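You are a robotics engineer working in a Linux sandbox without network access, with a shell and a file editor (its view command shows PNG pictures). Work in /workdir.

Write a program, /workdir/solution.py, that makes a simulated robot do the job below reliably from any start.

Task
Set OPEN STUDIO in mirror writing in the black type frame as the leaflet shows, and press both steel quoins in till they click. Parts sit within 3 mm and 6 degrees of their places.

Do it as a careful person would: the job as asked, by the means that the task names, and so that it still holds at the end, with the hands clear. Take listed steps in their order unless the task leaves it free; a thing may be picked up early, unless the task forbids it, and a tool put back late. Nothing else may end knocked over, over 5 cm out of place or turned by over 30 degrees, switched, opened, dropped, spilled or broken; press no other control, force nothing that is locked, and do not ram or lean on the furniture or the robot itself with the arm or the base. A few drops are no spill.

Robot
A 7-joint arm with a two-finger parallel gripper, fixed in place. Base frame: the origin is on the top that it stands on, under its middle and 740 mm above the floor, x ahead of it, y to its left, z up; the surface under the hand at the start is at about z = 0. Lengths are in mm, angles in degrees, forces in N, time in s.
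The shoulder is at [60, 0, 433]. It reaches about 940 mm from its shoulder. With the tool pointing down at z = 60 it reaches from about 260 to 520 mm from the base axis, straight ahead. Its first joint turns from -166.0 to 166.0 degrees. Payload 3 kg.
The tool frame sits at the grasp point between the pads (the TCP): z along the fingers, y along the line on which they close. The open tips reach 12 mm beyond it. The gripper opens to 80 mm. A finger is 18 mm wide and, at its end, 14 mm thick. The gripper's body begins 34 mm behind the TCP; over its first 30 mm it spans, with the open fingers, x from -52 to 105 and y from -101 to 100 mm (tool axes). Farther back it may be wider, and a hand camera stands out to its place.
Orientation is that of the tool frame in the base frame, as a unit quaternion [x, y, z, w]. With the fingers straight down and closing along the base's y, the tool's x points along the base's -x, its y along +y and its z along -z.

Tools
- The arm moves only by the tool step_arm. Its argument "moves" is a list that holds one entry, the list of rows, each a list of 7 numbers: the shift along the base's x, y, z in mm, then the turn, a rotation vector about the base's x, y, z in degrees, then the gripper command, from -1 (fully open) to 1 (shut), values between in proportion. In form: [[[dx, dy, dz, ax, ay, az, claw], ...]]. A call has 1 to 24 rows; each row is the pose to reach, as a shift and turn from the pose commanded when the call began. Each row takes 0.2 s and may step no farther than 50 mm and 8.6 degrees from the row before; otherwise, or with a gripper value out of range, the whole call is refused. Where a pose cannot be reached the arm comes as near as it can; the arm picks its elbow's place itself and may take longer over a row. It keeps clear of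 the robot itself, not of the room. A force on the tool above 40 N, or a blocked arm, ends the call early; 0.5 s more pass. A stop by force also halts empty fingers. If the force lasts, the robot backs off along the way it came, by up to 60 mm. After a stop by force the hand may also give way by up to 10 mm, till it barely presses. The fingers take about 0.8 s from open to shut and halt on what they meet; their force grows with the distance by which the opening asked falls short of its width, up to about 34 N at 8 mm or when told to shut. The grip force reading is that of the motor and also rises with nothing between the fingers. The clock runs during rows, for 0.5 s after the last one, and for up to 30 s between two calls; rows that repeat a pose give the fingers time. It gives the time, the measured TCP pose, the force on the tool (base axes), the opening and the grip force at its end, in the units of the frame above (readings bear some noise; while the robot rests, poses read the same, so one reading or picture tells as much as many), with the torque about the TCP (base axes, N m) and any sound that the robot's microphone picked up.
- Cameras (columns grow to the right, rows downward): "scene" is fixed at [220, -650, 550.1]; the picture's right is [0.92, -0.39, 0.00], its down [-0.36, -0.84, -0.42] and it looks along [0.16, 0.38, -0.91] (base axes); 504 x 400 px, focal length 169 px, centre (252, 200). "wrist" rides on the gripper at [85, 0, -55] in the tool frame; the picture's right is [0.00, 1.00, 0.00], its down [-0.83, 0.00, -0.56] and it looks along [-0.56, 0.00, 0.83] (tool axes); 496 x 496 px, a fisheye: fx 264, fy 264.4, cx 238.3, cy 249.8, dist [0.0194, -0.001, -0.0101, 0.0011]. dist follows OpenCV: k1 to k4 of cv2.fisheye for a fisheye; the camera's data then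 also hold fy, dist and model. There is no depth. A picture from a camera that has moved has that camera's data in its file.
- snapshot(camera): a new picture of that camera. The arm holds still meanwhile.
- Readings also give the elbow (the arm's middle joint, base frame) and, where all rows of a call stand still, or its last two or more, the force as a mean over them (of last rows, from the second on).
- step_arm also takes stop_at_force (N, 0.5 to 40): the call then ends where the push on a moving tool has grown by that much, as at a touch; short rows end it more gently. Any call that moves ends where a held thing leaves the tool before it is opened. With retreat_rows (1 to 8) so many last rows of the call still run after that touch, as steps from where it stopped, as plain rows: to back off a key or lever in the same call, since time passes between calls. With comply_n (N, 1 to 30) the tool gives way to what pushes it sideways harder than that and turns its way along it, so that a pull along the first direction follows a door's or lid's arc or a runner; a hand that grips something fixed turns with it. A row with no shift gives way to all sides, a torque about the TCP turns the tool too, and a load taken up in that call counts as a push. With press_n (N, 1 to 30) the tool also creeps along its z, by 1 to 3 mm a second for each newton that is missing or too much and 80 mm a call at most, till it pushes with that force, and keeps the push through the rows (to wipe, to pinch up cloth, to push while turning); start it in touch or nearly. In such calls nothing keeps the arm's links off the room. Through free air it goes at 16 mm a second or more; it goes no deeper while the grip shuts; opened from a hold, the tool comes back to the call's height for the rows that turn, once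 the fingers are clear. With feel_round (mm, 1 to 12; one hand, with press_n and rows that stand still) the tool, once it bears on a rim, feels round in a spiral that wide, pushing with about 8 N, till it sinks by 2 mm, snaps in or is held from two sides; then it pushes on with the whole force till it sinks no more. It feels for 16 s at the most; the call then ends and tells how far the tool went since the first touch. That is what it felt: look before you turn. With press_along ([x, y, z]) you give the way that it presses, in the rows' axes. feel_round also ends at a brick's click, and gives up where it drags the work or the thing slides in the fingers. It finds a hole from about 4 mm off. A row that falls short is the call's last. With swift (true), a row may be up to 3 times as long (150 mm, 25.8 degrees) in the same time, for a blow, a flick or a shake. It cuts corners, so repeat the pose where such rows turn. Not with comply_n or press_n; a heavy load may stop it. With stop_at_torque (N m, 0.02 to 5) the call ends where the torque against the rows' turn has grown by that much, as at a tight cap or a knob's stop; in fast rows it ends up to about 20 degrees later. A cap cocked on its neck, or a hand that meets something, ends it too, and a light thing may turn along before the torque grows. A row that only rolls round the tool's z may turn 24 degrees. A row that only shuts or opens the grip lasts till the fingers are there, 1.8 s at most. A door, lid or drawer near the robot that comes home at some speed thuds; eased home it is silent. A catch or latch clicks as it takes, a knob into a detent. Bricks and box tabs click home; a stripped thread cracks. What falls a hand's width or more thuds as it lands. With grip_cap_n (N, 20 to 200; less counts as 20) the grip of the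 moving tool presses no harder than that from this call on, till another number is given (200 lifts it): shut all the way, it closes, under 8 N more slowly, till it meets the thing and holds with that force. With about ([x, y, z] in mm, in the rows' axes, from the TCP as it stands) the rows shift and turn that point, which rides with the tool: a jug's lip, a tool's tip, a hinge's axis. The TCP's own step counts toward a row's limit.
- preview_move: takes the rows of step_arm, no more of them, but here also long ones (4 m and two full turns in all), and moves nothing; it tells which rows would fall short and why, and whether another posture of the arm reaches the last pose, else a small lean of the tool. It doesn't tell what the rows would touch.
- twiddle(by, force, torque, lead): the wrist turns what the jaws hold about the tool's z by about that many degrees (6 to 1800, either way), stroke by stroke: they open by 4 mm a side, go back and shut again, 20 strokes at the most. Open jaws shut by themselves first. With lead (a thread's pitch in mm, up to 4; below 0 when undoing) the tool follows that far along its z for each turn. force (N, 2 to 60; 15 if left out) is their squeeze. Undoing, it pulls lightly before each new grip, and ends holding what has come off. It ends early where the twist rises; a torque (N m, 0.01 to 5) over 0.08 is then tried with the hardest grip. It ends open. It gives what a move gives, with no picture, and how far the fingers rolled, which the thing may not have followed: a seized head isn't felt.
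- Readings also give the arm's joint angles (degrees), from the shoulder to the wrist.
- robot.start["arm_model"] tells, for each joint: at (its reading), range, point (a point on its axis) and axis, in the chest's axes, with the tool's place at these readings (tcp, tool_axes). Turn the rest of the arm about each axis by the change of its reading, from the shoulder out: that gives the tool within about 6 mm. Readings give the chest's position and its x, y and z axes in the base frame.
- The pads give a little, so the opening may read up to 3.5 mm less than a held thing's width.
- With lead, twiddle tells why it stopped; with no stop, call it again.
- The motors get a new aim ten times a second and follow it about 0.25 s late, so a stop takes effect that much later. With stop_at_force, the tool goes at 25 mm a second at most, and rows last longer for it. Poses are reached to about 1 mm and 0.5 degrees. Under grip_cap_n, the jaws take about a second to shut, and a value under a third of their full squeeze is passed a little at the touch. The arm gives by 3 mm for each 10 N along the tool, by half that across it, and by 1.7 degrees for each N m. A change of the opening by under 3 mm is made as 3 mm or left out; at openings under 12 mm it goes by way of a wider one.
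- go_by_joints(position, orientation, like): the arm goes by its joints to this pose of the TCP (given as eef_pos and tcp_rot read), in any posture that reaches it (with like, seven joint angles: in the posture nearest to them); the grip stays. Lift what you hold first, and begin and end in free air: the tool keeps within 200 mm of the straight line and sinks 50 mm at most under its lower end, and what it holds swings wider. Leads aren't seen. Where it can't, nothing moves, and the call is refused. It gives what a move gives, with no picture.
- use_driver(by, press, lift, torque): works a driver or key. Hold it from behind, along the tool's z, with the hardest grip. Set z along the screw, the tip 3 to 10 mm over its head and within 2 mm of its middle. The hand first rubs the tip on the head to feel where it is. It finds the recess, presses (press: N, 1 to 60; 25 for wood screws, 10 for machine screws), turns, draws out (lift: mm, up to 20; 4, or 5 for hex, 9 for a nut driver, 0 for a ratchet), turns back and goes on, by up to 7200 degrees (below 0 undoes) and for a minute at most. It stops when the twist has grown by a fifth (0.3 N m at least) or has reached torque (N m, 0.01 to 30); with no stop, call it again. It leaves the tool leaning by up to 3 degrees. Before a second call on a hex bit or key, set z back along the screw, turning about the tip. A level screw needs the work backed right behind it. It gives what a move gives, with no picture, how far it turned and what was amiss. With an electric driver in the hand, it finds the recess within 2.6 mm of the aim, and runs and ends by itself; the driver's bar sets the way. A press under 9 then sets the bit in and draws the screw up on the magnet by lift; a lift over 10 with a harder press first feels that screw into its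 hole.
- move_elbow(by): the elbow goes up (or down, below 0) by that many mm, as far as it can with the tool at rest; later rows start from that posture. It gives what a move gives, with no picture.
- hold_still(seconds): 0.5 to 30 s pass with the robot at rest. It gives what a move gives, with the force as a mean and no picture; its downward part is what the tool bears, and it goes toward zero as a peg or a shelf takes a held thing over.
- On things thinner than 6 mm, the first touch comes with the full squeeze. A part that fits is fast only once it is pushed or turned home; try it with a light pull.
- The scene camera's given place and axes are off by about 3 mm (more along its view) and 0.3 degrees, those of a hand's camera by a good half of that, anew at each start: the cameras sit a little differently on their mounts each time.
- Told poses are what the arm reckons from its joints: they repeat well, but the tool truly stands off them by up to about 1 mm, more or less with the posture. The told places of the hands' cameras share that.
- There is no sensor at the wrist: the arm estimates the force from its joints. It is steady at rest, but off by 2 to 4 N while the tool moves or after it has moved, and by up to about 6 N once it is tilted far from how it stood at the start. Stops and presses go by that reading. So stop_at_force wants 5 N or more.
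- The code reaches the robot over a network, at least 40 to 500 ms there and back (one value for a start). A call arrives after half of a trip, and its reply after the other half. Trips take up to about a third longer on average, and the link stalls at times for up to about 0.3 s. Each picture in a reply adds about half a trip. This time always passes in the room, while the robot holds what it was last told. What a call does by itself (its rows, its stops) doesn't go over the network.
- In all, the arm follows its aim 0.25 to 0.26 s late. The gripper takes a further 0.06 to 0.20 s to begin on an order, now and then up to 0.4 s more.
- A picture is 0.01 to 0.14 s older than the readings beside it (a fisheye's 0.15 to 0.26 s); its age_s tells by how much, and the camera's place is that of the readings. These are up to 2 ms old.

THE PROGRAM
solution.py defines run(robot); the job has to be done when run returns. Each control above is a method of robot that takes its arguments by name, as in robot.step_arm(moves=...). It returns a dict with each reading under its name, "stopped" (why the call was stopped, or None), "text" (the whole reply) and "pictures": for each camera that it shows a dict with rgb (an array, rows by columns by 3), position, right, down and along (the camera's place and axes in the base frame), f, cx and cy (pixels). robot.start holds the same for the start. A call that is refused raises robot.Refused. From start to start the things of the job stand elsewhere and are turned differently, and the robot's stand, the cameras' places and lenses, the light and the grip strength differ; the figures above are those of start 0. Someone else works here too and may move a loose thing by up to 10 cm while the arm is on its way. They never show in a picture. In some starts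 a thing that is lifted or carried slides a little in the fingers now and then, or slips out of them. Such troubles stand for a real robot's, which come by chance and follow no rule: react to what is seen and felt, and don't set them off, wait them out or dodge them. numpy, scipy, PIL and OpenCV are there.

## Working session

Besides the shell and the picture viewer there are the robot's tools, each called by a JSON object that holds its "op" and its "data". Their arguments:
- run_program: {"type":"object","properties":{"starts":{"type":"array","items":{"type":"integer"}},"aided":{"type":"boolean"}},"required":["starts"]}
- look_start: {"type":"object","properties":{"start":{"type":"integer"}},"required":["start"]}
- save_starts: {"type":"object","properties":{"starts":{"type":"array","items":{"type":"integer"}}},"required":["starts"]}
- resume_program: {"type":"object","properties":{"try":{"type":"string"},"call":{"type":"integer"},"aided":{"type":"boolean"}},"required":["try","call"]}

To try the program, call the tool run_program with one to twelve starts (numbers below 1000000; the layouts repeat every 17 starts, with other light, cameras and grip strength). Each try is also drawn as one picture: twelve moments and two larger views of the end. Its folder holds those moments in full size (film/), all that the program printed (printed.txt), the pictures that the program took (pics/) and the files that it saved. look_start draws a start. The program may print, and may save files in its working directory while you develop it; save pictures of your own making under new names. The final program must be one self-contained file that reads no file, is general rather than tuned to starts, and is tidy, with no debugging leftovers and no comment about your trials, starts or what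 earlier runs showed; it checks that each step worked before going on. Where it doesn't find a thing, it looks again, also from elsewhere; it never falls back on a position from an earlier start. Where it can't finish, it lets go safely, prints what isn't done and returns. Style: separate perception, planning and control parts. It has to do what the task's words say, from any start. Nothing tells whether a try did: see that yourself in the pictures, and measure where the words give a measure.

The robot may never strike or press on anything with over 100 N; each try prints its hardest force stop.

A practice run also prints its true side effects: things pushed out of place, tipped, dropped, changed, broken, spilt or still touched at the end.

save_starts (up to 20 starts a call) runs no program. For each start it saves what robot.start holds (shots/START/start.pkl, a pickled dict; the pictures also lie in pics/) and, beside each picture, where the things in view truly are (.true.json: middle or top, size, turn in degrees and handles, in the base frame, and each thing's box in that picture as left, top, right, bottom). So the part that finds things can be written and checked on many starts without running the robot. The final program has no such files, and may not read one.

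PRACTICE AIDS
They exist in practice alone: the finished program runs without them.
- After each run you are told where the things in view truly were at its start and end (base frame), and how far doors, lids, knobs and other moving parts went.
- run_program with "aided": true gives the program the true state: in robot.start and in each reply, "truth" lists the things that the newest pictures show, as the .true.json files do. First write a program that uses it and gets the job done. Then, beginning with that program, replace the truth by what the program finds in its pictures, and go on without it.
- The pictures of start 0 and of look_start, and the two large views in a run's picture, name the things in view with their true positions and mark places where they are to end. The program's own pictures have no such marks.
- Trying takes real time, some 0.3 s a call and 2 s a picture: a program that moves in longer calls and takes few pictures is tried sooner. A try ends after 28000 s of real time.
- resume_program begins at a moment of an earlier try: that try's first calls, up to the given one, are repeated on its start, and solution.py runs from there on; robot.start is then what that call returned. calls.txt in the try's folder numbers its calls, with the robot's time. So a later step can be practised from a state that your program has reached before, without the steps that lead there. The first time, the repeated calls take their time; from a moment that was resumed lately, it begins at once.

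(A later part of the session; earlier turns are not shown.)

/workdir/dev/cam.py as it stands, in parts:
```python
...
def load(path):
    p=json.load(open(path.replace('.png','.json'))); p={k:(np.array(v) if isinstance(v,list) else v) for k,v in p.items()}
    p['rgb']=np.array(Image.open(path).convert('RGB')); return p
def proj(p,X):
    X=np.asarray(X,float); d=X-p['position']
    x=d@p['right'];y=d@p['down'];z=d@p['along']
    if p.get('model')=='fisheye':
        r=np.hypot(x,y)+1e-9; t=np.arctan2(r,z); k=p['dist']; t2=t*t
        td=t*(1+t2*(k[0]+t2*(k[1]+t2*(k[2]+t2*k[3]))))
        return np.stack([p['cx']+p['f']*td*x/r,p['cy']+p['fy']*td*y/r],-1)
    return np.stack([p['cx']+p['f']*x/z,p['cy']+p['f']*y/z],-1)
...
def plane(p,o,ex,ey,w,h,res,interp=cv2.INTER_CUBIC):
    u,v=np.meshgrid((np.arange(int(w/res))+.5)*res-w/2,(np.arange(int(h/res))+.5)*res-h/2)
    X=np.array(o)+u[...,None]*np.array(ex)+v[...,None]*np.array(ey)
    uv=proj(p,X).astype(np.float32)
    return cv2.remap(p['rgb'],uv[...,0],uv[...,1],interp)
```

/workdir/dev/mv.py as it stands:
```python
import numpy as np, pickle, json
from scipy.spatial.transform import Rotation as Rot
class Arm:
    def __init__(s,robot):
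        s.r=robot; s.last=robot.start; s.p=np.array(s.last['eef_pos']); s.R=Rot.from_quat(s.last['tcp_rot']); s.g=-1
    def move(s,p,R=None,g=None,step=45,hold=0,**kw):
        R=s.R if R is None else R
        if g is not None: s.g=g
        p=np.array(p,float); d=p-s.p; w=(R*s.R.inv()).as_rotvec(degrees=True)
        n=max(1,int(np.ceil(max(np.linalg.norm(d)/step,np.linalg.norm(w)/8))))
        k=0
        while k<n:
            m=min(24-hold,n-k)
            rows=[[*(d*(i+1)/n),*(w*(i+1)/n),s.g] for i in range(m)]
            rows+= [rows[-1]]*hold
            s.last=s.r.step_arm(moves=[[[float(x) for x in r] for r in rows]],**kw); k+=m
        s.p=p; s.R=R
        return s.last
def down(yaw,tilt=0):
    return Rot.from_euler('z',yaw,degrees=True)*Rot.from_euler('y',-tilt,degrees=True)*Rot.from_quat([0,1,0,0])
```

View /workdir/v/a.png

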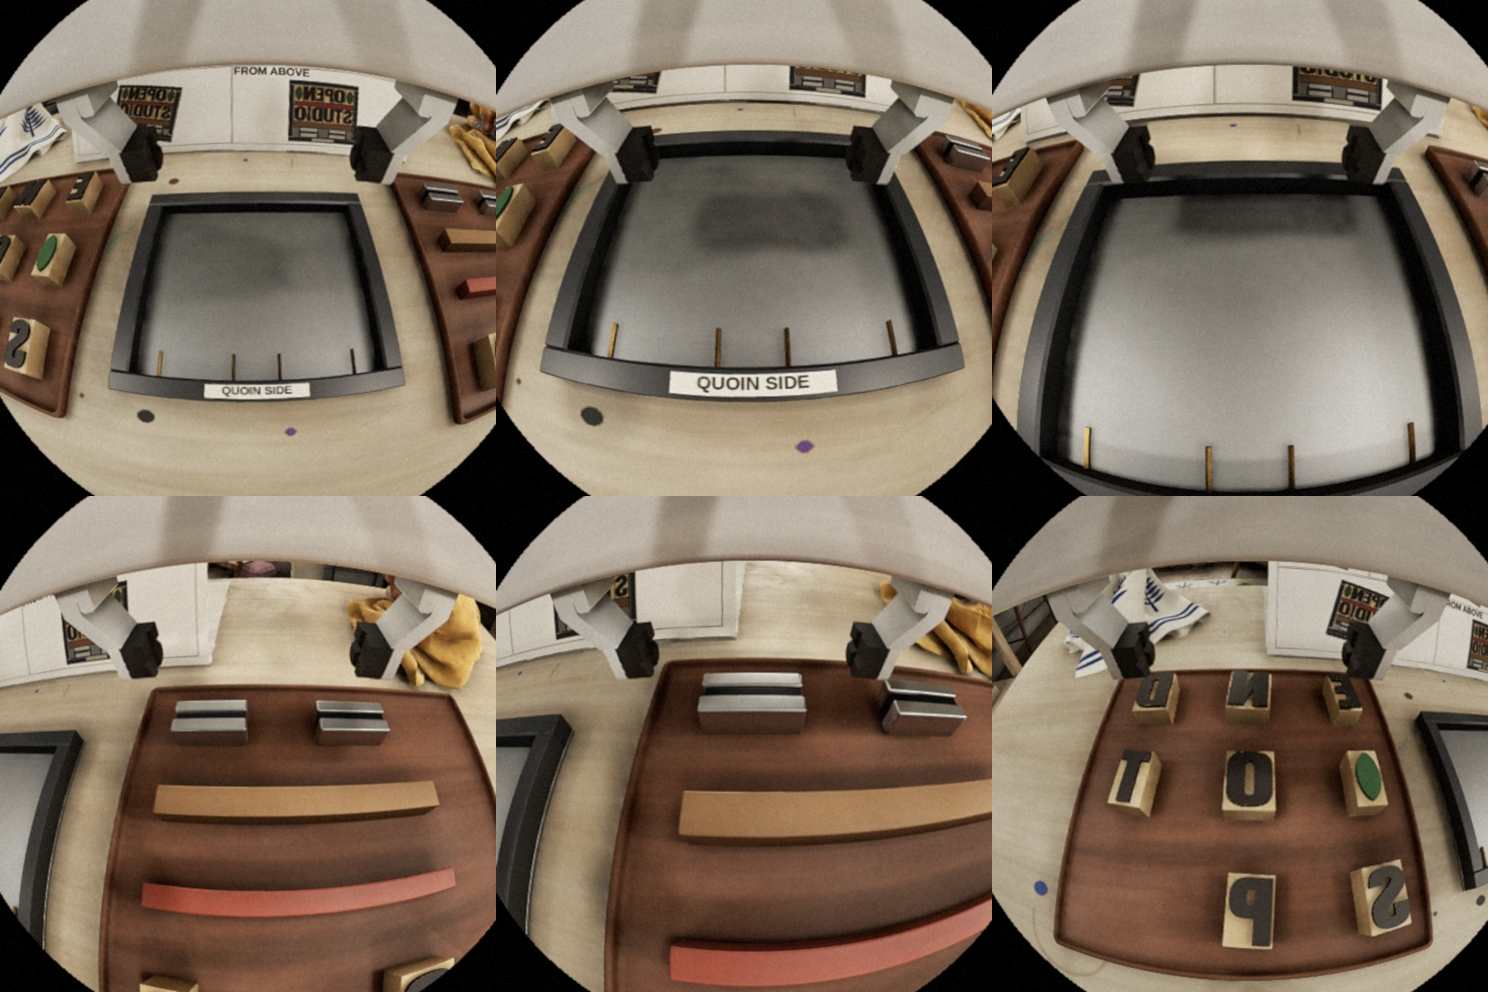

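View /workdir/v/b.png

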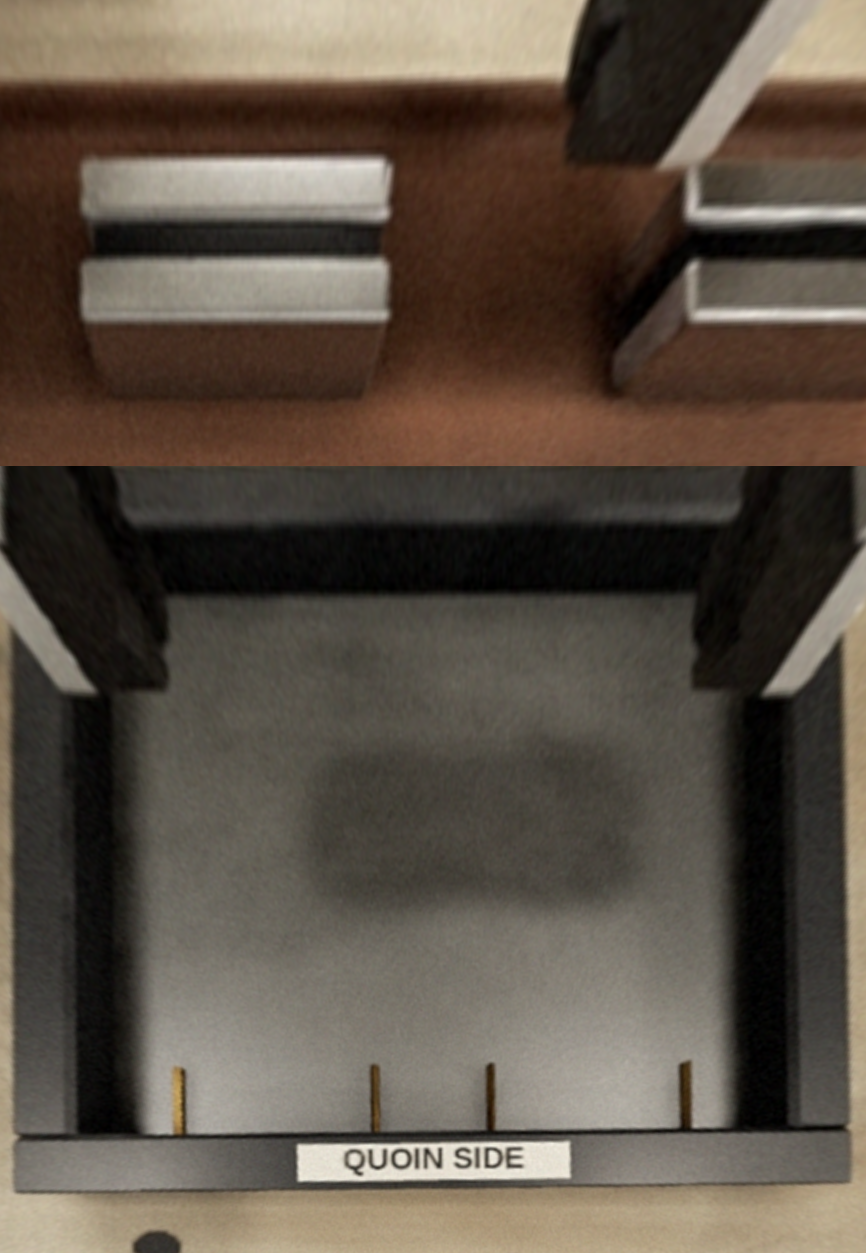

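```bash
cd /workdir; cat dev/mv.py > solution.py; cat >> solution.py <<'E'
def run(robot):
    a=Arm(robot); log=[]
    def snap(tag):
        r=robot.snapshot(camera='wrist'); p=r['pictures']['wrist']
        log.append(dict(tag=tag,pic=p,eef=a.last['eef_pos'],rot=a.last['tcp_rot'],q=a.last['joint angles'],w=a.last['gripper_width']))
        if a.last['stopped']: print(tag,a.last['text'])
    def cam(x,y,z,yaw,tag):
        R=down(yaw); a.move(np.array([x,y,z])+R.apply([-85,0,55]),R,hold=2); snap(tag)
    print(robot.preview_move(moves=[[[-126,-378,-278,0,0,0,-1]]])['text'])
    r=robot.preview_move(moves=[[[43,-348,-278,0,0,0,-1]]]); print(r)
    a.move([300,-430,200],down(0))
    a.move([130,-480,120],down(0))
    for g in [-1,-.5,0,.5,1,-1]:
        a.move(a.p,g=g,hold=4); snap(f'finger{g}'); print(g,a.last['gripper_width'],a.last['grasp_force'])
    for yaw in [0,-90,-150,0,90,150]:
        for (dx,z) in [(0,70),(-60,110)]:
            R=down(yaw); a.move(np.array([311,-456,z])+R.apply([dx,0,0]),R,hold=2); snap(f'frame{yaw}')
    for x,y in [(401,-280),(401,-200),(401,-120),(321,-200),(321,-280),(241,-281),(230,-640),(230,-760),(105,-710),(295,-705),(345,-705),(400,-650),(400,-730)]:
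        if y<-600: a.move([a.p[0],a.p[1],110])
        cam(x,y,135 if y>-600 else 135,90,'nadir')
    a.move([300,-450,120],down(0)); a.move([300,-450,120],down(-90))
    for x,y in [(401,-280),(401,-200),(401,-120),(321,-120),(321,-200),(321,-280),(241,-281),(241,-201),(165,-210),(230,-640),(400,-620)]:
        cam(x,y,135 if x>200 else 175,-90,'nadir')
    a.move([300,-450,150],down(0))
    a.move([140,-640,100],down(0),hold=2); snap('u')
    a.move([300,-450,200],down(0)); a.move([300,-300,260],down(90));a.move([300,-250,260],down(140),hold=2);snap('plate')
    a.move([330,-50,260],down(170),hold=2);snap('plate')
    a.move([330,-300,260],down(90));a.move([60,-330,260],down(90),hold=2);snap('plate')
    pickle.dump(log,open('log.pkl','wb'))
E
```

```text
(no output)
```

{"op": "run_program", "data": {"starts": [0]}}

```text
start 0: the program ran to its end; ended at 131 s after 109 calls; force stops 0; side effects: none; picture: runs/004_start0/film.png
truly, at the start (base frame, mm): type frame middle [311.0, -456.0, 9.0], turned -89.0 degrees; leaf block middle [321.0, -280.0, 17.0], turned -90.0 degrees; letter o block middle [321.0, -200.0, 17.0], turned -91.0 degrees; letter p block middle [241.0, -201.0, 17.0], turned -94.0 degrees; letter e block middle [401.0, -280.0, 17.0], turned -86.0 degrees; letter n block middle [401.0, -200.0, 17.0], turned -95.0 degrees; leaf block middle [230.0, -640.0, 17.0], turned -90.0 degrees; letter s block middle [241.0, -281.0, 17.0], turned -86.0 degrees; letter t block middle [321.0, -120.0, 17.0], turned -94.0 degrees; letter u block middle [105.0, -710.0, 12.0], turned 114.0 degrees; letter d block middle [401.0, -120.0, 17.0], turned -89.0 degrees; letter i block middle [165.0, -210.0, 12.0], turned 157.0 degrees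; letter o block middle [230.0, -760.0, 17.0], turned -91.0 degrees; narrow spacer bar middle [295.0, -705.0, 13.0], turned -90.0 degrees; wide spacer bar middle [345.0, -705.0, 13.0], turned -90.0 degrees; spring quoin middle [400.0, -650.0, 14.0], turned -90.0 degrees
truly, at the end (base frame, mm): type frame middle [311.0, -456.0, 9.0], turned -89.0 degrees; leaf block middle [321.0, -280.0, 17.0], turned -90.0 degrees; letter o block middle [321.0, -200.0, 17.0], turned -91.0 degrees; letter p block middle [241.0, -201.0, 17.0], turned -94.0 degrees; letter e block middle [401.0, -280.0, 17.0], turned -86.0 degrees; letter n block middle [401.0, -200.0, 17.0], turned -95.0 degrees; leaf block middle [230.0, -640.0, 17.0], turned -90.0 degrees; letter s block middle [241.0, -281.0, 17.0], turned -86.0 degrees; letter t block middle [321.0, -120.0, 17.0], turned -94.0 degrees; letter u block middle [105.0, -710.0, 12.0], turned 114.0 degrees; letter d block middle [401.0, -120.0, 17.0], turned -89.0 degrees; letter i block middle [165.0, -210.0, 12.0], turned 157.0 degrees; letter o block middle [230.0, -760.0, 17.0], turned -91.0 degrees; narrow spacer bar middle [295.0, -705.0, 13.0], turned -90.0 degrees; wide spacer bar middle [345.0, -705.0, 13.0], turned -90.0 degrees; spring quoin middle [400.0, -650.0, 14.0], turned -90.0 degrees
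every row is in reach
{'stopped': None, 'text': 'would fall short: row 1 (row 1: the arm is stretched; short by 28.0 mm and 0.0 degrees; no clear posture reaches the last pose from here)', 'would fall short': 'row 1 (row 1: the arm is stretched; short by 28.0 mm and 0.0 degrees; no clear posture reaches the last pose from here)', 'pictures': {}}
-1 80.2 0.2
-0.5 60.0 0.0
0 39.9 0.0
0.5 20.1 0.1
1 0.0 26.6
-1 80.2 0.0
```

```bash
cd /workdir/dev; python3 -c "
from cam import *
L=pickle.load(open('../runs/004_start0/log.pkl','rb'))
for i,l in enumerate(L): print(i,l['tag'],l['eef'],l['q'],l['w']) if i in(0,6,18,30,31,39) else None
ims=[L[i]['pic']['rgb'][::-1,::-1] for i in [0,2,4]]
a=np.hstack([cv2.resize(i[60:220,40:460],None,fx=1.18,fy=1.18,interpolation=cv2.INTER_CUBIC) for i in ims])
b=cv2.resize(ims[0][80:200,50:180],None,fx=5,fy=5,interpolation=cv2.INTER_CUBIC)
c=cv2.resize(ims[2][80:200,160:335],None,fx=4.8,fy=5,interpolation=cv2.INTER_CUBIC)
bc=np.hstack([b,c])[:,:a.shape[1]]
bc=(255*(bc/255.)**0.7).astype(np.uint8)
Image.fromarray(np.vstack([a[:,:bc.shape[1]],bc])).save('../v/a.png')
B=dict(leaf=(321,-280,-90,28),O=(321,-200,-91,28),P=(241,-201,-94,28),E=(401,-280,-86,28),N=(401,-200,-95,28),S=(241,-281,-86,28),T=(321,-120,-94,28),U=(105,-710,114,23),D=(401,-120,-89,28),I=(165,-210,157,23))
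ims=[]
for k,(x,y,yaw,z) in B.items():
    best=min(L,key=lambda l:np.hypot(*(l['pic']['position'][:2]-[x,y]))+.1*l['pic']['position'][2])
    t=np.radians(yaw);ex=np.array([np.cos(t),np.sin(t),0]);ey=np.array([np.sin(t),-np.cos(t),0])
    ims.append(plane(best['pic'],[x,y,z],ex,ey,44,54,.15))
Image.fromarray(np.vstack([np.hstack(ims[:5]),np.hstack(ims[5:])])).save('../v/b.png')
"
```

```text
0 finger-1 [129.3, -479.9, 120.3] [-76.4, 27.2, -4.2, 137.8, 7.3, 15.2, -87.1] 80.2
6 frame0 [311.0, -456.0, 69.6] [-56.6, 38.4, -3.3, 127.7, 8.3, 14.0, -67.3] 80.2
18 nadir [400.3, -194.8, 79.8] [-36.1, 28.9, 0.2, 150.4, -28.2, 0.6, -97.9] 80.2
30 nadir [399.4, -644.6, 79.8] [-76.2, 63.9, 18.7, 74.3, -23.6, 45.6, -140.7] 80.2
31 nadir [401.3, -364.8, 79.7] [-33.2, 35.9, -9.8, 131.7, 24.2, 13.9, 25.4] 80.2
39 nadir [164.8, -294.3, 120.0] [-69.0, 15.8, 3.8, 167.1, 19.3, -3.2, 5.4] 80.2
```

View /workdir/v/a.png

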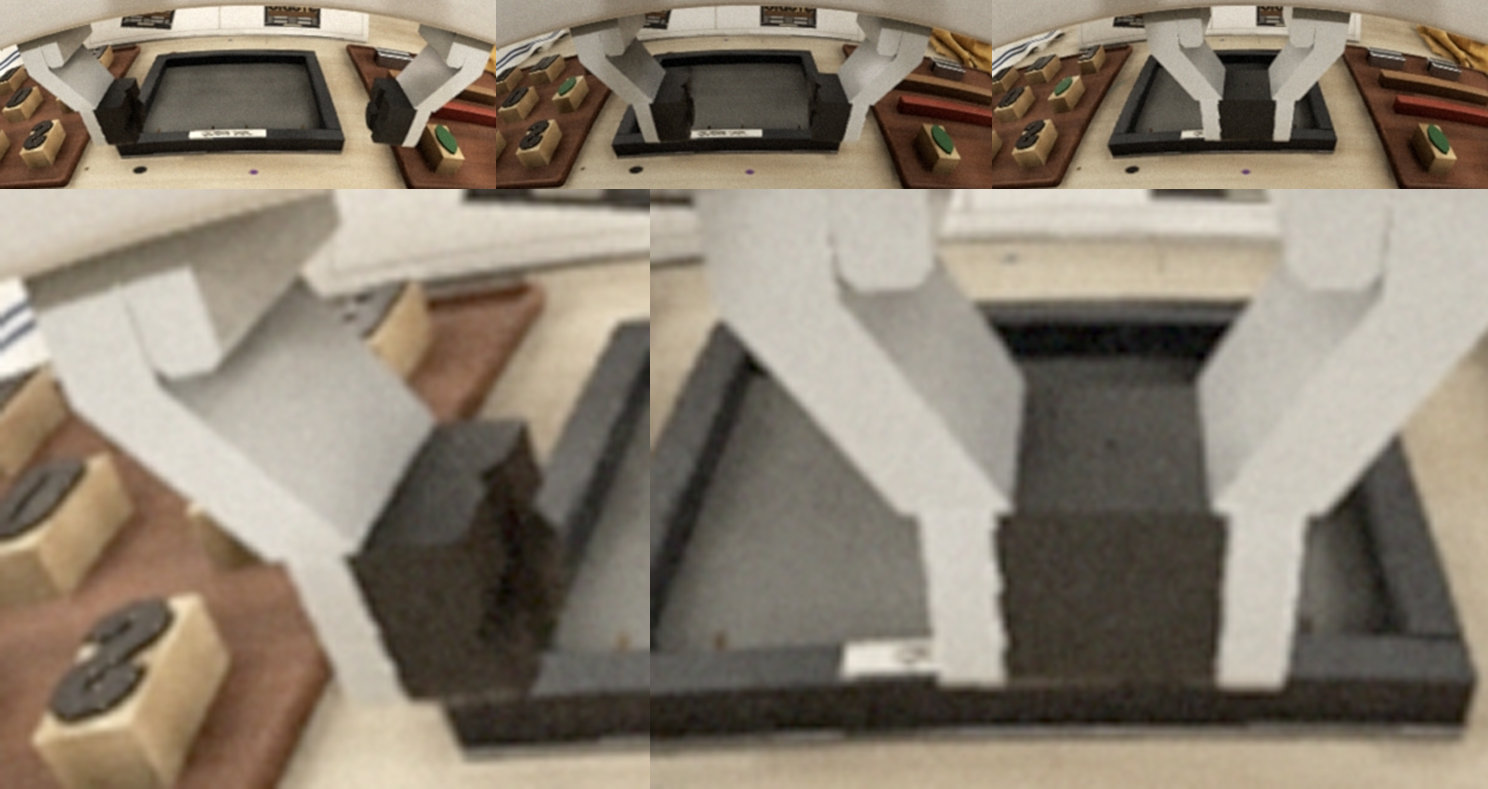

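View /workdir/v/b.png

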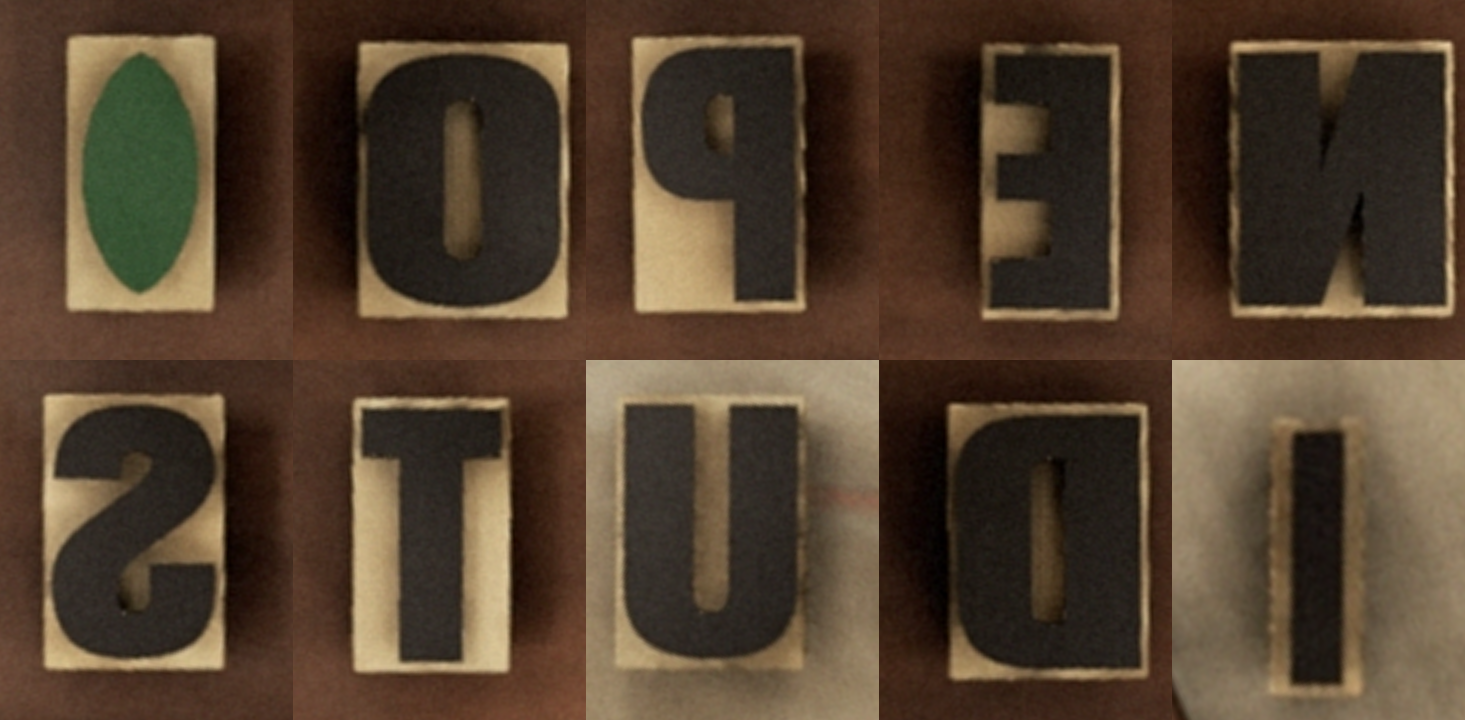

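```bash
cd /workdir/dev; cat > meas.py <<'E'
from cam import *
from scipy.spatial.transform import Rotation as Rot
L=pickle.load(open('../runs/004_start0/log.pkl','rb'))
def corrected(l,d,e=np.zeros(3)):
    p=dict(l['pic']); R=Rot.from_quat(l['rot'])
    p['position']=p['position']+R.apply(d[:3])+e
    Q=Rot.from_rotvec(R.apply(d[3:]),degrees=True)
    for k in('right','down','along'): p[k]=Q.apply(p[k])
    return p
def edges(p,P,T,N,pol,rng):
    """P points,T tangents,N outward normals. returns offset px, strength, image normal, uv"""
    uv=proj(p,P);t=proj(p,P+.1*T)-uv;t/=np.linalg.norm(t,axis=1,keepdims=True)
    n=np.stack([-t[:,1],t[:,0]],1); n*=np.sign(np.sum(n*(proj(p,P+.1*N)-uv),1)+1e-12)[:,None]
    s=np.arange(-rng-1.5,rng+1.51,.5)
    g=(uv[:,None,None]+s[None,:,None,None]*n[:,None,None]+np.array([-1,0,1])[None,None,:,None]*t[:,None,None]).astype(np.float32)
    if 'f32' not in p: p['f32']=p['rgb'].astype(np.float32)
    v=cv2.remap(p['f32'],g[...,0].reshape(len(P),-1),g[...,1].reshape(len(P),-1),cv2.INTER_CUBIC).reshape(len(P),len(s),3,3).mean(2)
    d=v[:,4:]-v[:,:-4]; s=s[2:-2]
    pol=np.broadcast_to(pol,len(P))
    sc=np.where(pol[:,None]==0,np.sqrt((d**2).mean(2)),pol[:,None]*d.mean(2))
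    k=np.argmax(sc[:,1:-1],1)+1;i=np.arange(len(P))
    a,b,c=sc[i,k-1],sc[i,k],sc[i,k+1]
    ok=(b>=a)&(b>=c)
    off=s[k]+.25*(a-c)/np.minimum(a-2*b+c,-1e-6)
    inside=(np.hypot(uv[:,0]-248,uv[:,1]-248)<275)&(uv.min(1)>8)&(uv[:,0]<488)&(uv[:,1]<305)
    return np.where(ok,off,0),np.where(ok&inside,b,0),n,uv
def pose(x,y,z,yaw):
    M=np.eye(4);M[:3,:3]=Rot.from_euler('z',yaw,degrees=True).as_matrix();M[:3,3]=x,y,z;return M
def seg(a,b,n,step=2.,trim=1.5):
    a=np.array(a,float);b=np.array(b,float);l=np.linalg.norm(b-a);t=(b-a)/l
    s=np.linspace(trim,l-trim,max(2,int(l/step)))
    return a+s[:,None]*t,np.tile(t,(len(s),1)),np.tile(np.array(n,float),(len(s),1))
E
cat > m1.py <<'E'
from meas import *
# label rectangle in the frame pictures: measure corners, then bundle the camera mount
obs=[]
for i in range(6,18):
    l=L[i];p=l['pic']
    im=plane(p,[236,-457,17],[0,-1,0],[-1,0,0],90,30,.1).mean(2)
    th=(np.percentile(im,5)+np.median(im[130:170,200:700].max(0)))/2
    n,lab,st,_=cv2.connectedComponentsWithStats((cv2.morphologyEx((im>th).astype(np.uint8),cv2.MORPH_CLOSE,np.ones((9,9)))))
    k=[j for j in range(1,n) if 500<st[j,2]<700 and 60<st[j,3]<130]
    if not k: print(i,'none');continue
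    r=cv2.minAreaRect(np.argwhere(lab==k[0])[:,::-1].astype(np.float32))
    print(i,l['tag'],l['eef'],np.round([236-(r[0][1]*.1-15),-457-(r[0][0]*.1-45)],2),np.round(np.array(r[1])*.1,1),round(r[2],2))
ims=[plane(L[i]['pic'],[311,-456,17],[0,-1,0],[-1,0,0],200,180,.4) for i in [8,9,10,11,14,15]]
Image.fromarray(np.vstack([np.hstack(ims[:3]),np.hstack(ims[3:])])).save('../v/a.png')
E
python3 m1.py
```

```text
6 frame0 [311.0, -456.0, 69.6] [ 233.24 -457.71] [ 8.5 61.1] 89.2
7 frame0 [370.7, -456.3, 110.0] [ 234.75 -457.55] [61.3  6.7] 0.19
8 none
9 none
10 none
11 none
12 frame0 [311.2, -456.0, 69.9] [ 233.56 -457.56] [ 8.6 61. ] 89.2
13 frame0 [371.0, -455.8, 110.2] [ 234.75 -457.6 ] [ 6.7 61.2] 90.0
14 none
15 frame90 [311.1, -396.4, 109.8] [ 235.02 -460.3 ] [ 9.4 61.4] 89.21
16 none
17 none
```

View /workdir/v/a.png

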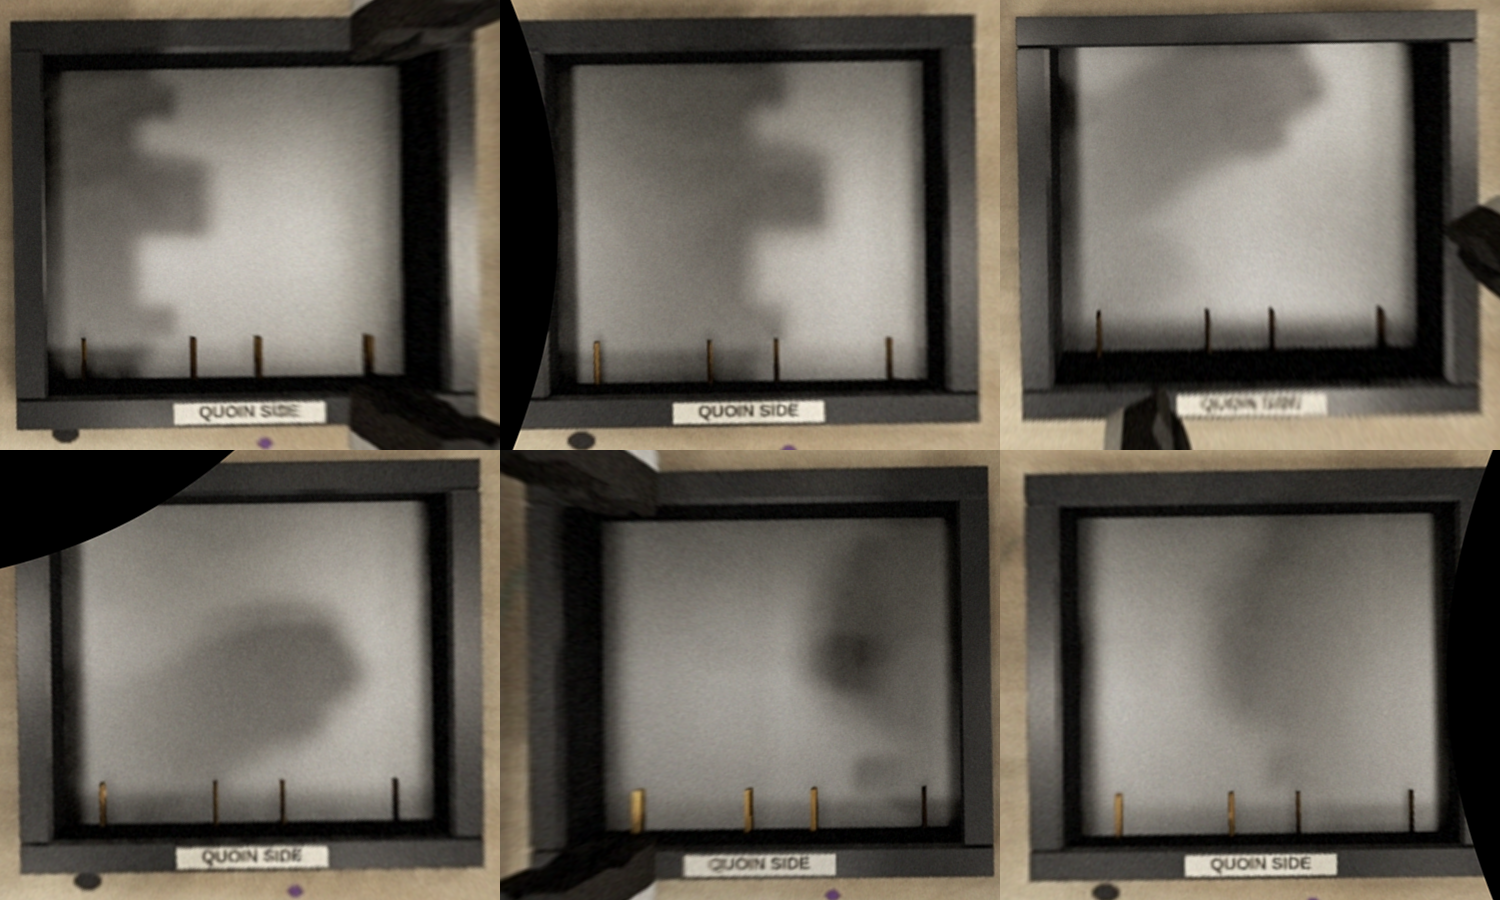

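```bash
cd /workdir/dev; cat > m2.py <<'E'
from meas import *
from scipy.optimize import least_squares
views=list(range(6,18))
def hand_hidden(l,P):
    R=Rot.from_quat(l['rot']); c=R.inv().apply(l['pic']['position']-l['eef']); Q=R.inv().apply(P-l['eef'])
    hid=np.zeros(len(P),bool); w=l['w']/2
    for lo,hi in [((-13,w-3,-12),(13,w+18,15)),((-13,-w-18,-12),(13,-w+3,15)),((-13,w,-40),(13,w+30,-5)),((-13,-w-30,-40),(13,-w,-5))]:
        d=Q-c;t0=(np.array(lo)-c)/d;t1=(np.array(hi)-c)/d
        a=np.minimum(t0,t1).max(1);b=np.maximum(t0,t1).min(1);hid|=(a<b)&(a<1)
    return hid
def model(g):
    a,b,H,lw,l0,l1,lx=g
    out=[]
    for s in(-1,1):
        out.append(('top',seg((s*a,-b,H),(s*a,b,H),(s,0,0),4),1)); out.append(('top',seg((-a,s*b,H),(a,s*b,H),(0,s,0),4),1))
        out.append(('lab',seg((lx+s*lw,l0,H),(lx+s*lw,l1,H),(s,0,0),1.2),-1))
    out.append(('lab',seg((-lw,l0,H),(lw,l0,H),(0,-1,0),3),-1));out.append(('lab',seg((-lw,l1,H),(lw,l1,H),(0,1,0),3),-1))
    return out
def model_pts(g,g0):
    a,b,H,lw,l0,l1,lx=g; 
    m0=model(g0); P=[]
    for k,(kind,(p,t,n),pol) in enumerate(m0):
        p=p.copy()
        if kind=='top':
            if n[0,0]: p[:,0]=np.sign(n[0,0])*a
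            else: p[:,1]=np.sign(n[0,1])*b
        else:
            if n[0,0]: p[:,0]=lx+np.sign(n[0,0])*lw
            else: p[:,1]=l0 if n[0,1]<0 else l1
        p[:,2]=H;P.append(p)
    return np.vstack(P)
g0=np.array([93,82,17,30.6,-80.6,-71.4,0])
m=model(g0);T=np.vstack([e[1][1] for e in m]);N=np.vstack([e[1][2] for e in m]);pol=np.concatenate([[e[2]]*len(e[1][0]) for e in m]);top=np.concatenate([[e[0]=='top']*len(e[1][0]) for e in m])
x=np.r_[311,-456,-89,g0,np.zeros(6),np.zeros(3*len(views))]
def world(x):
    M=pose(x[0],x[1],0,x[2]);return model_pts(x[3:10],g0)@M[:3,:3].T+M[:3,3],M
for it,rng in enumerate([6,4,2,2,1.5]):
    P,M=world(x);data=[]
    for j,i in enumerate(views):
        p=corrected(L[i],x[10:16],x[16+3*j:19+3*j]);Nw=N@M[:3,:3].T
        off,st,n,uv=edges(p,P,T@M[:3,:3].T,Nw,pol,rng)
        ok=(st>15)&~hand_hidden(L[i],P)&(~top|(np.sum(Nw*(p['position']-P),1)<0))
        data.append((ok,n[ok],(uv+off[:,None]*n)[ok]))
    def res(x):
        P,M=world(x);r=[]
        for j,i in enumerate(views):
            p=corrected(L[i],x[10:16],x[16+3*j:19+3*j]);ok,n,uv=data[j]
            r.append(np.sum(n*(proj(p,P[ok])-uv),1))
        return np.concatenate(r+[x[16:]*1.5,x[10:13]*.2,x[13:16]*2,[(x[5]-17)*3]])
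    s=least_squares(res,x,loss='soft_l1',f_scale=.5);x=s.x
    print(np.round(x[:16],2),np.median(abs(s.fun)),[d[0].sum() for d in data])
print(np.round(x[16:].reshape(-1,3),2).T)
np.save('cal0.npy',x)
# mean cross profiles of rails
P,M=world(x)
import sys
rows=[]
for j,i in enumerate(views):
    p=corrected(L[i],x[10:16],x[16+3*j:19+3*j]); c=np.linalg.inv(M)@np.r_[p['position'],1]
    row=[]
    for (o,ex,ey) in [((-80,20,17),(1,0,0),(0,1,0)),((80,20,17),(1,0,0),(0,1,0)),((0,70,17),(0,1,0),(1,0,0)),((45,-70,17),(0,1,0),(1,0,0))]:
        im=plane(p,M[:3,:3]@o+M[:3,3],M[:3,:3]@ex,M[:3,:3]@ey,36,24,.1).astype(float).mean(0,keepdims=True)
        im=np.repeat((255*np.clip(im/140,0,1)**.7).astype(np.uint8),50,0)
        for k in range(0,360,20): im[:5 if (k-180)%100 else 12,k]=(255,0,0)
        cc=c[0] if ex[0] else c[1]
        cv2.putText(im,f'{cc:.0f},{c[2]:.0f}',(5,45),0,.45,(0,255,0),1)
        row.append(im)
    rows.append(np.hstack(row))
Image.fromarray(np.vstack(rows)).save('../v/a.png')
E
python3 m2.py
```

```text
[ 3.1166e+02 -4.5684e+02 -8.9140e+01  9.3030e+01  8.1750e+01  1.7000e+01
  3.0290e+01 -8.0170e+01 -7.1750e+01  2.0000e-02 -1.8900e+00 -3.7000e-01
  3.3000e-01  3.0000e-02 -2.6000e-01 -3.0000e-02] 0.12666584161243666 [np.int64(109), np.int64(151), np.int64(141), np.int64(181), np.int64(72), np.int64(189), np.int64(110), np.int64(151), np.int64(104), np.int64(177), np.int64(92), np.int64(182)]
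[ 3.1163e+02 -4.5688e+02 -8.9130e+01  9.2940e+01  8.1670e+01  1.7000e+01
  3.0270e+01 -8.0080e+01 -7.1670e+01 -3.0000e-02 -2.0700e+00 -2.7000e-01
  4.3000e-01  7.0000e-02 -2.2000e-01 -3.0000e-02] 0.12662501906334267 [np.int64(110), np.int64(126), np.int64(140), np.int64(180), np.int64(102), np.int64(182), np.int64(110), np.int64(127), np.int64(145), np.int64(178), np.int64(98), np.int64(178)]
[ 3.1162e+02 -4.5687e+02 -8.9130e+01  9.2960e+01  8.1690e+01  1.7000e+01
  3.0270e+01 -8.0090e+01 -7.1680e+01 -3.0000e-02 -2.0500e+00 -2.7000e-01
  4.1000e-01  7.0000e-02 -2.2000e-01 -3.0000e-02] 0.12721514736246586 [np.int64(110), np.int64(126), np.int64(140), np.int64(180), np.int64(103), np.int64(188), np.int64(110), np.int64(127), np.int64(145), np.int64(178), np.int64(97), np.int64(180)]
[ 3.1162e+02 -4.5687e+02 -8.9130e+01  9.2960e+01  8.1690e+01  1.7000e+01
  3.0270e+01 -8.0090e+01 -7.1680e+01 -3.0000e-02 -2.0500e+00 -2.7000e-01
  4.1000e-01  7.0000e-02 -2.2000e-01 -3.0000e-02] 0.12723120429540702 [np.int64(110), np.int64(126), np.int64(140), np.int64(180), np.int64(103), np.int64(188), np.int64(110), np.int64(128), np.int64(145), np.int64(178), np.int64(97), np.int64(180)]
[ 3.1162e+02 -4.5687e+02 -8.9130e+01  9.2950e+01  8.1690e+01  1.7000e+01
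  3.0270e+01 -8.0080e+01 -7.1680e+01 -3.0000e-02 -2.0600e+00 -2.7000e-01
  4.1000e-01  7.0000e-02 -2.2000e-01 -3.0000e-02] 0.12612377160939148 [np.int64(110), np.int64(126), np.int64(140), np.int64(180), np.int64(103), np.int64(188), np.int64(110), np.int64(126), np.int64(145), np.int64(178), np.int64(97), np.int64(180)]
[[ 0.11 -0.04  0.12 -0.07 -0.12 -0.03 -0.18 -0.06  0.07  0.11  0.    0.09]
 [ 0.12  0.01 -0.06 -0.03 -0.   -0.11 -0.    0.06  0.05 -0.09  0.05  0.  ]
 [-0.15  0.05 -0.11  0.05  0.99 -0.15 -0.07  0.23 -0.31  0.1  -0.08  0.03]]
```

View /workdir/v/a.png

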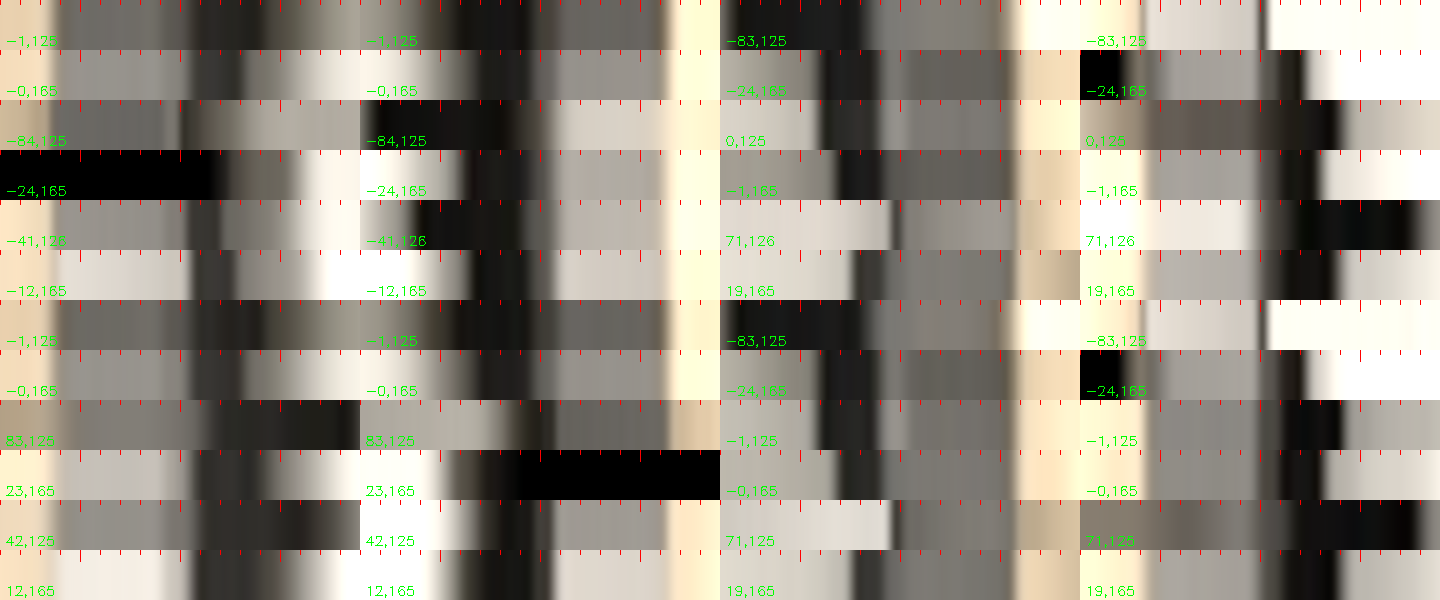

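```bash
cd /workdir/dev; cat > m3.py <<'E'
from meas import *
from scipy.optimize import least_squares
cal=np.load('cal0.npy')[10:16]
B=dict(leaf=(321,-280,-90,5,22),O=(321,-200,-91,5,32),P=(241,-201,-94,5,26),E=(401,-280,-86,5,21),N=(401,-200,-95,5,34),S=(241,-281,-86,5,28),T=(321,-120,-94,5,24),U=(105,-710,114,0,29),D=(401,-120,-89,5,30),I=(165,-210,157,0,14))
out={};vis=[]
for k,(x,y,yaw,z,w) in B.items():
    order=sorted(range(len(L)),key=lambda i:np.hypot(*(L[i]['pic']['position'][:2]-[x,y]))+.1*L[i]['pic']['position'][2])
    near=[i for i in order if np.hypot(*(L[i]['pic']['position'][:2]-[x,y]))<12]
    ims=[]
    for i in near:
        p=corrected(L[i],cal); q=np.array([x,y,yaw,w/2,21.])
        for rng in(6,3,2,1.5):
            def pts(q):
                P=[];T=[];N=[]
                for s in(-1,1):
                    a=seg((s,-1,0),(s,1,0),(s,0,0),.07,.08);b=seg((-1,s,0),(1,s,0),(0,s,0),.1,.12)
                    for e in(a,b):P.append(e[0]);T.append(e[1]);N.append(e[2])
                M=pose(q[0],q[1],z+20,q[2]);R=M[:3,:3]
                return (np.vstack(P)*[q[3],q[4],1])@R.T+M[:3,3],np.vstack(T)@R.T,np.vstack(N)@R.T
            P,T,N=pts(q)
            if k in 'UI': break
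            off,st,n,uv=edges(p,P,T,N,-1,rng);ok=st>10;m=(uv+off[:,None]*n)[ok]
            q=least_squares(lambda q:np.sum(n[ok]*(proj(p,pts(q)[0][ok])-m),1),q,loss='soft_l1',f_scale=.3).x
        t=np.radians(q[2]);ex=np.array([np.cos(t),np.sin(t),0]);ey=np.array([np.sin(t),-np.cos(t),0])
        im=plane(p,[q[0],q[1],z+23],ex,ey,40,48,.1).astype(np.float32)
        g=im[...,0]
        dark=np.median(g[g<np.percentile(g[60:420,200-int(w*4):200+int(w*4)],50 if k!='I' else 30)])
        from scipy.ndimage import maximum_filter,gaussian_filter
        g=gaussian_filter(g,1.2);lo=np.percentile(g[60:420,200-int(w*4):200+int(w*4)],25)
        hi=maximum_filter(g,21)
        mask=((g<(lo+hi)/2)|(hi<lo+22))
        box=np.zeros_like(mask);box[240-205:240+205,int(200-w*5+4):int(200+w*5-4)]=1
        if k in 'UI': box[20:460,int(200-w*5-10):int(200+w*5+10)]=1; mask&=g<lo+45
        mask=cv2.morphologyEx((mask&box).astype(np.uint8),cv2.MORPH_OPEN,np.ones((7,7)))
        n_,lab,st,_=cv2.connectedComponentsWithStats(mask);j=1+np.argmax(st[1:,4]);mask=(lab==j).astype(np.uint8)
        bb=st[j]*.1
        print(k,i,np.round(q,2),'glyph bbox',np.round([bb[0]-20,bb[0]+bb[2]-20,24-bb[1]-bb[3],24-bb[1]],1))
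        ims.append((im,mask))
    out[k]=ims
    im=np.mean([a for a,b in ims],0); im=(255*np.clip(im/220,0,1)**.7).astype(np.uint8)
    for a,b in ims: cv2.drawContours(im,cv2.findContours(b,cv2.RETR_LIST,cv2.CHAIN_APPROX_NONE)[0],-1,(255,0,0),1)
    vis.append(cv2.resize(im,None,fx=.75,fy=.75,interpolation=cv2.INTER_AREA))
pickle.dump(out,open('gl.pkl','wb'))
Image.fromarray(np.vstack([np.hstack(vis[:5]),np.hstack(vis[5:])])).save('../v/a.png')
E
python3 m3.py
```

```text
leaf 36 [ 321.61 -281.58  -90.16   11.34   21.08] glyph bbox [ -8.8   8.7 -17.9  18. ]
leaf 22 [ 321.7  -281.23  -90.28   11.38   21.1 ] glyph bbox [ -8.8   8.7 -17.9  17.8]
O 21 [ 321.3  -201.13  -91.16   16.11   21.09] glyph bbox [-15.6  14.5 -19.1  19. ]
O 35 [ 321.71 -201.24  -91.17   16.05   21.03] glyph bbox [-14.6  14.8 -19.   19.2]
P 38 [ 241.62 -201.44  -93.51   13.12   21.1 ] glyph bbox [-11.5  12.  -19.1  19.2]
E 18 [ 401.4  -281.33  -86.19   10.58   21.12] glyph bbox [ -9.7   9.1 -19.2  19.8]
E 31 [ 401.82 -281.32  -86.31   10.57   21.03] glyph bbox [ -9.1   9.6 -19.1  19.2]
N 19 [ 401.26 -201.08  -94.83   17.17   21.13] glyph bbox [-16.6  15.6 -19.1  19.2]
N 32 [ 401.59 -201.06  -94.82   17.13   21.09] glyph bbox [-15.6  15.8 -19.1  19.2]
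S 37 [ 241.67 -281.48  -86.02   13.84   21.08] glyph bbox [-12.3  12.4 -19.1  19.1]
S 23 [ 241.72 -281.61  -85.88   13.82   21.08] glyph bbox [-12.5  12.2 -19.1  19. ]
T 34 [ 321.42 -121.28  -94.03   12.04   21.02] glyph bbox [-10.6  11.6 -19.1  19.3]
U 26 [ 105.  -710.   114.    14.5   21. ] glyph bbox [-14.   12.3 -19.2  18.7]
D 20 [ 401.25 -121.03  -88.58   15.33   21.12] glyph bbox [-14.6  13.8 -19.2  19.1]
D 33 [ 401.37 -121.1   -88.7    15.34   21.11] glyph bbox [-13.8  13.9 -19.2  19.2]
I 39 [ 165. -210.  157.    7.   21.] glyph bbox [ -4.9   3.3 -19.   19.1]
```

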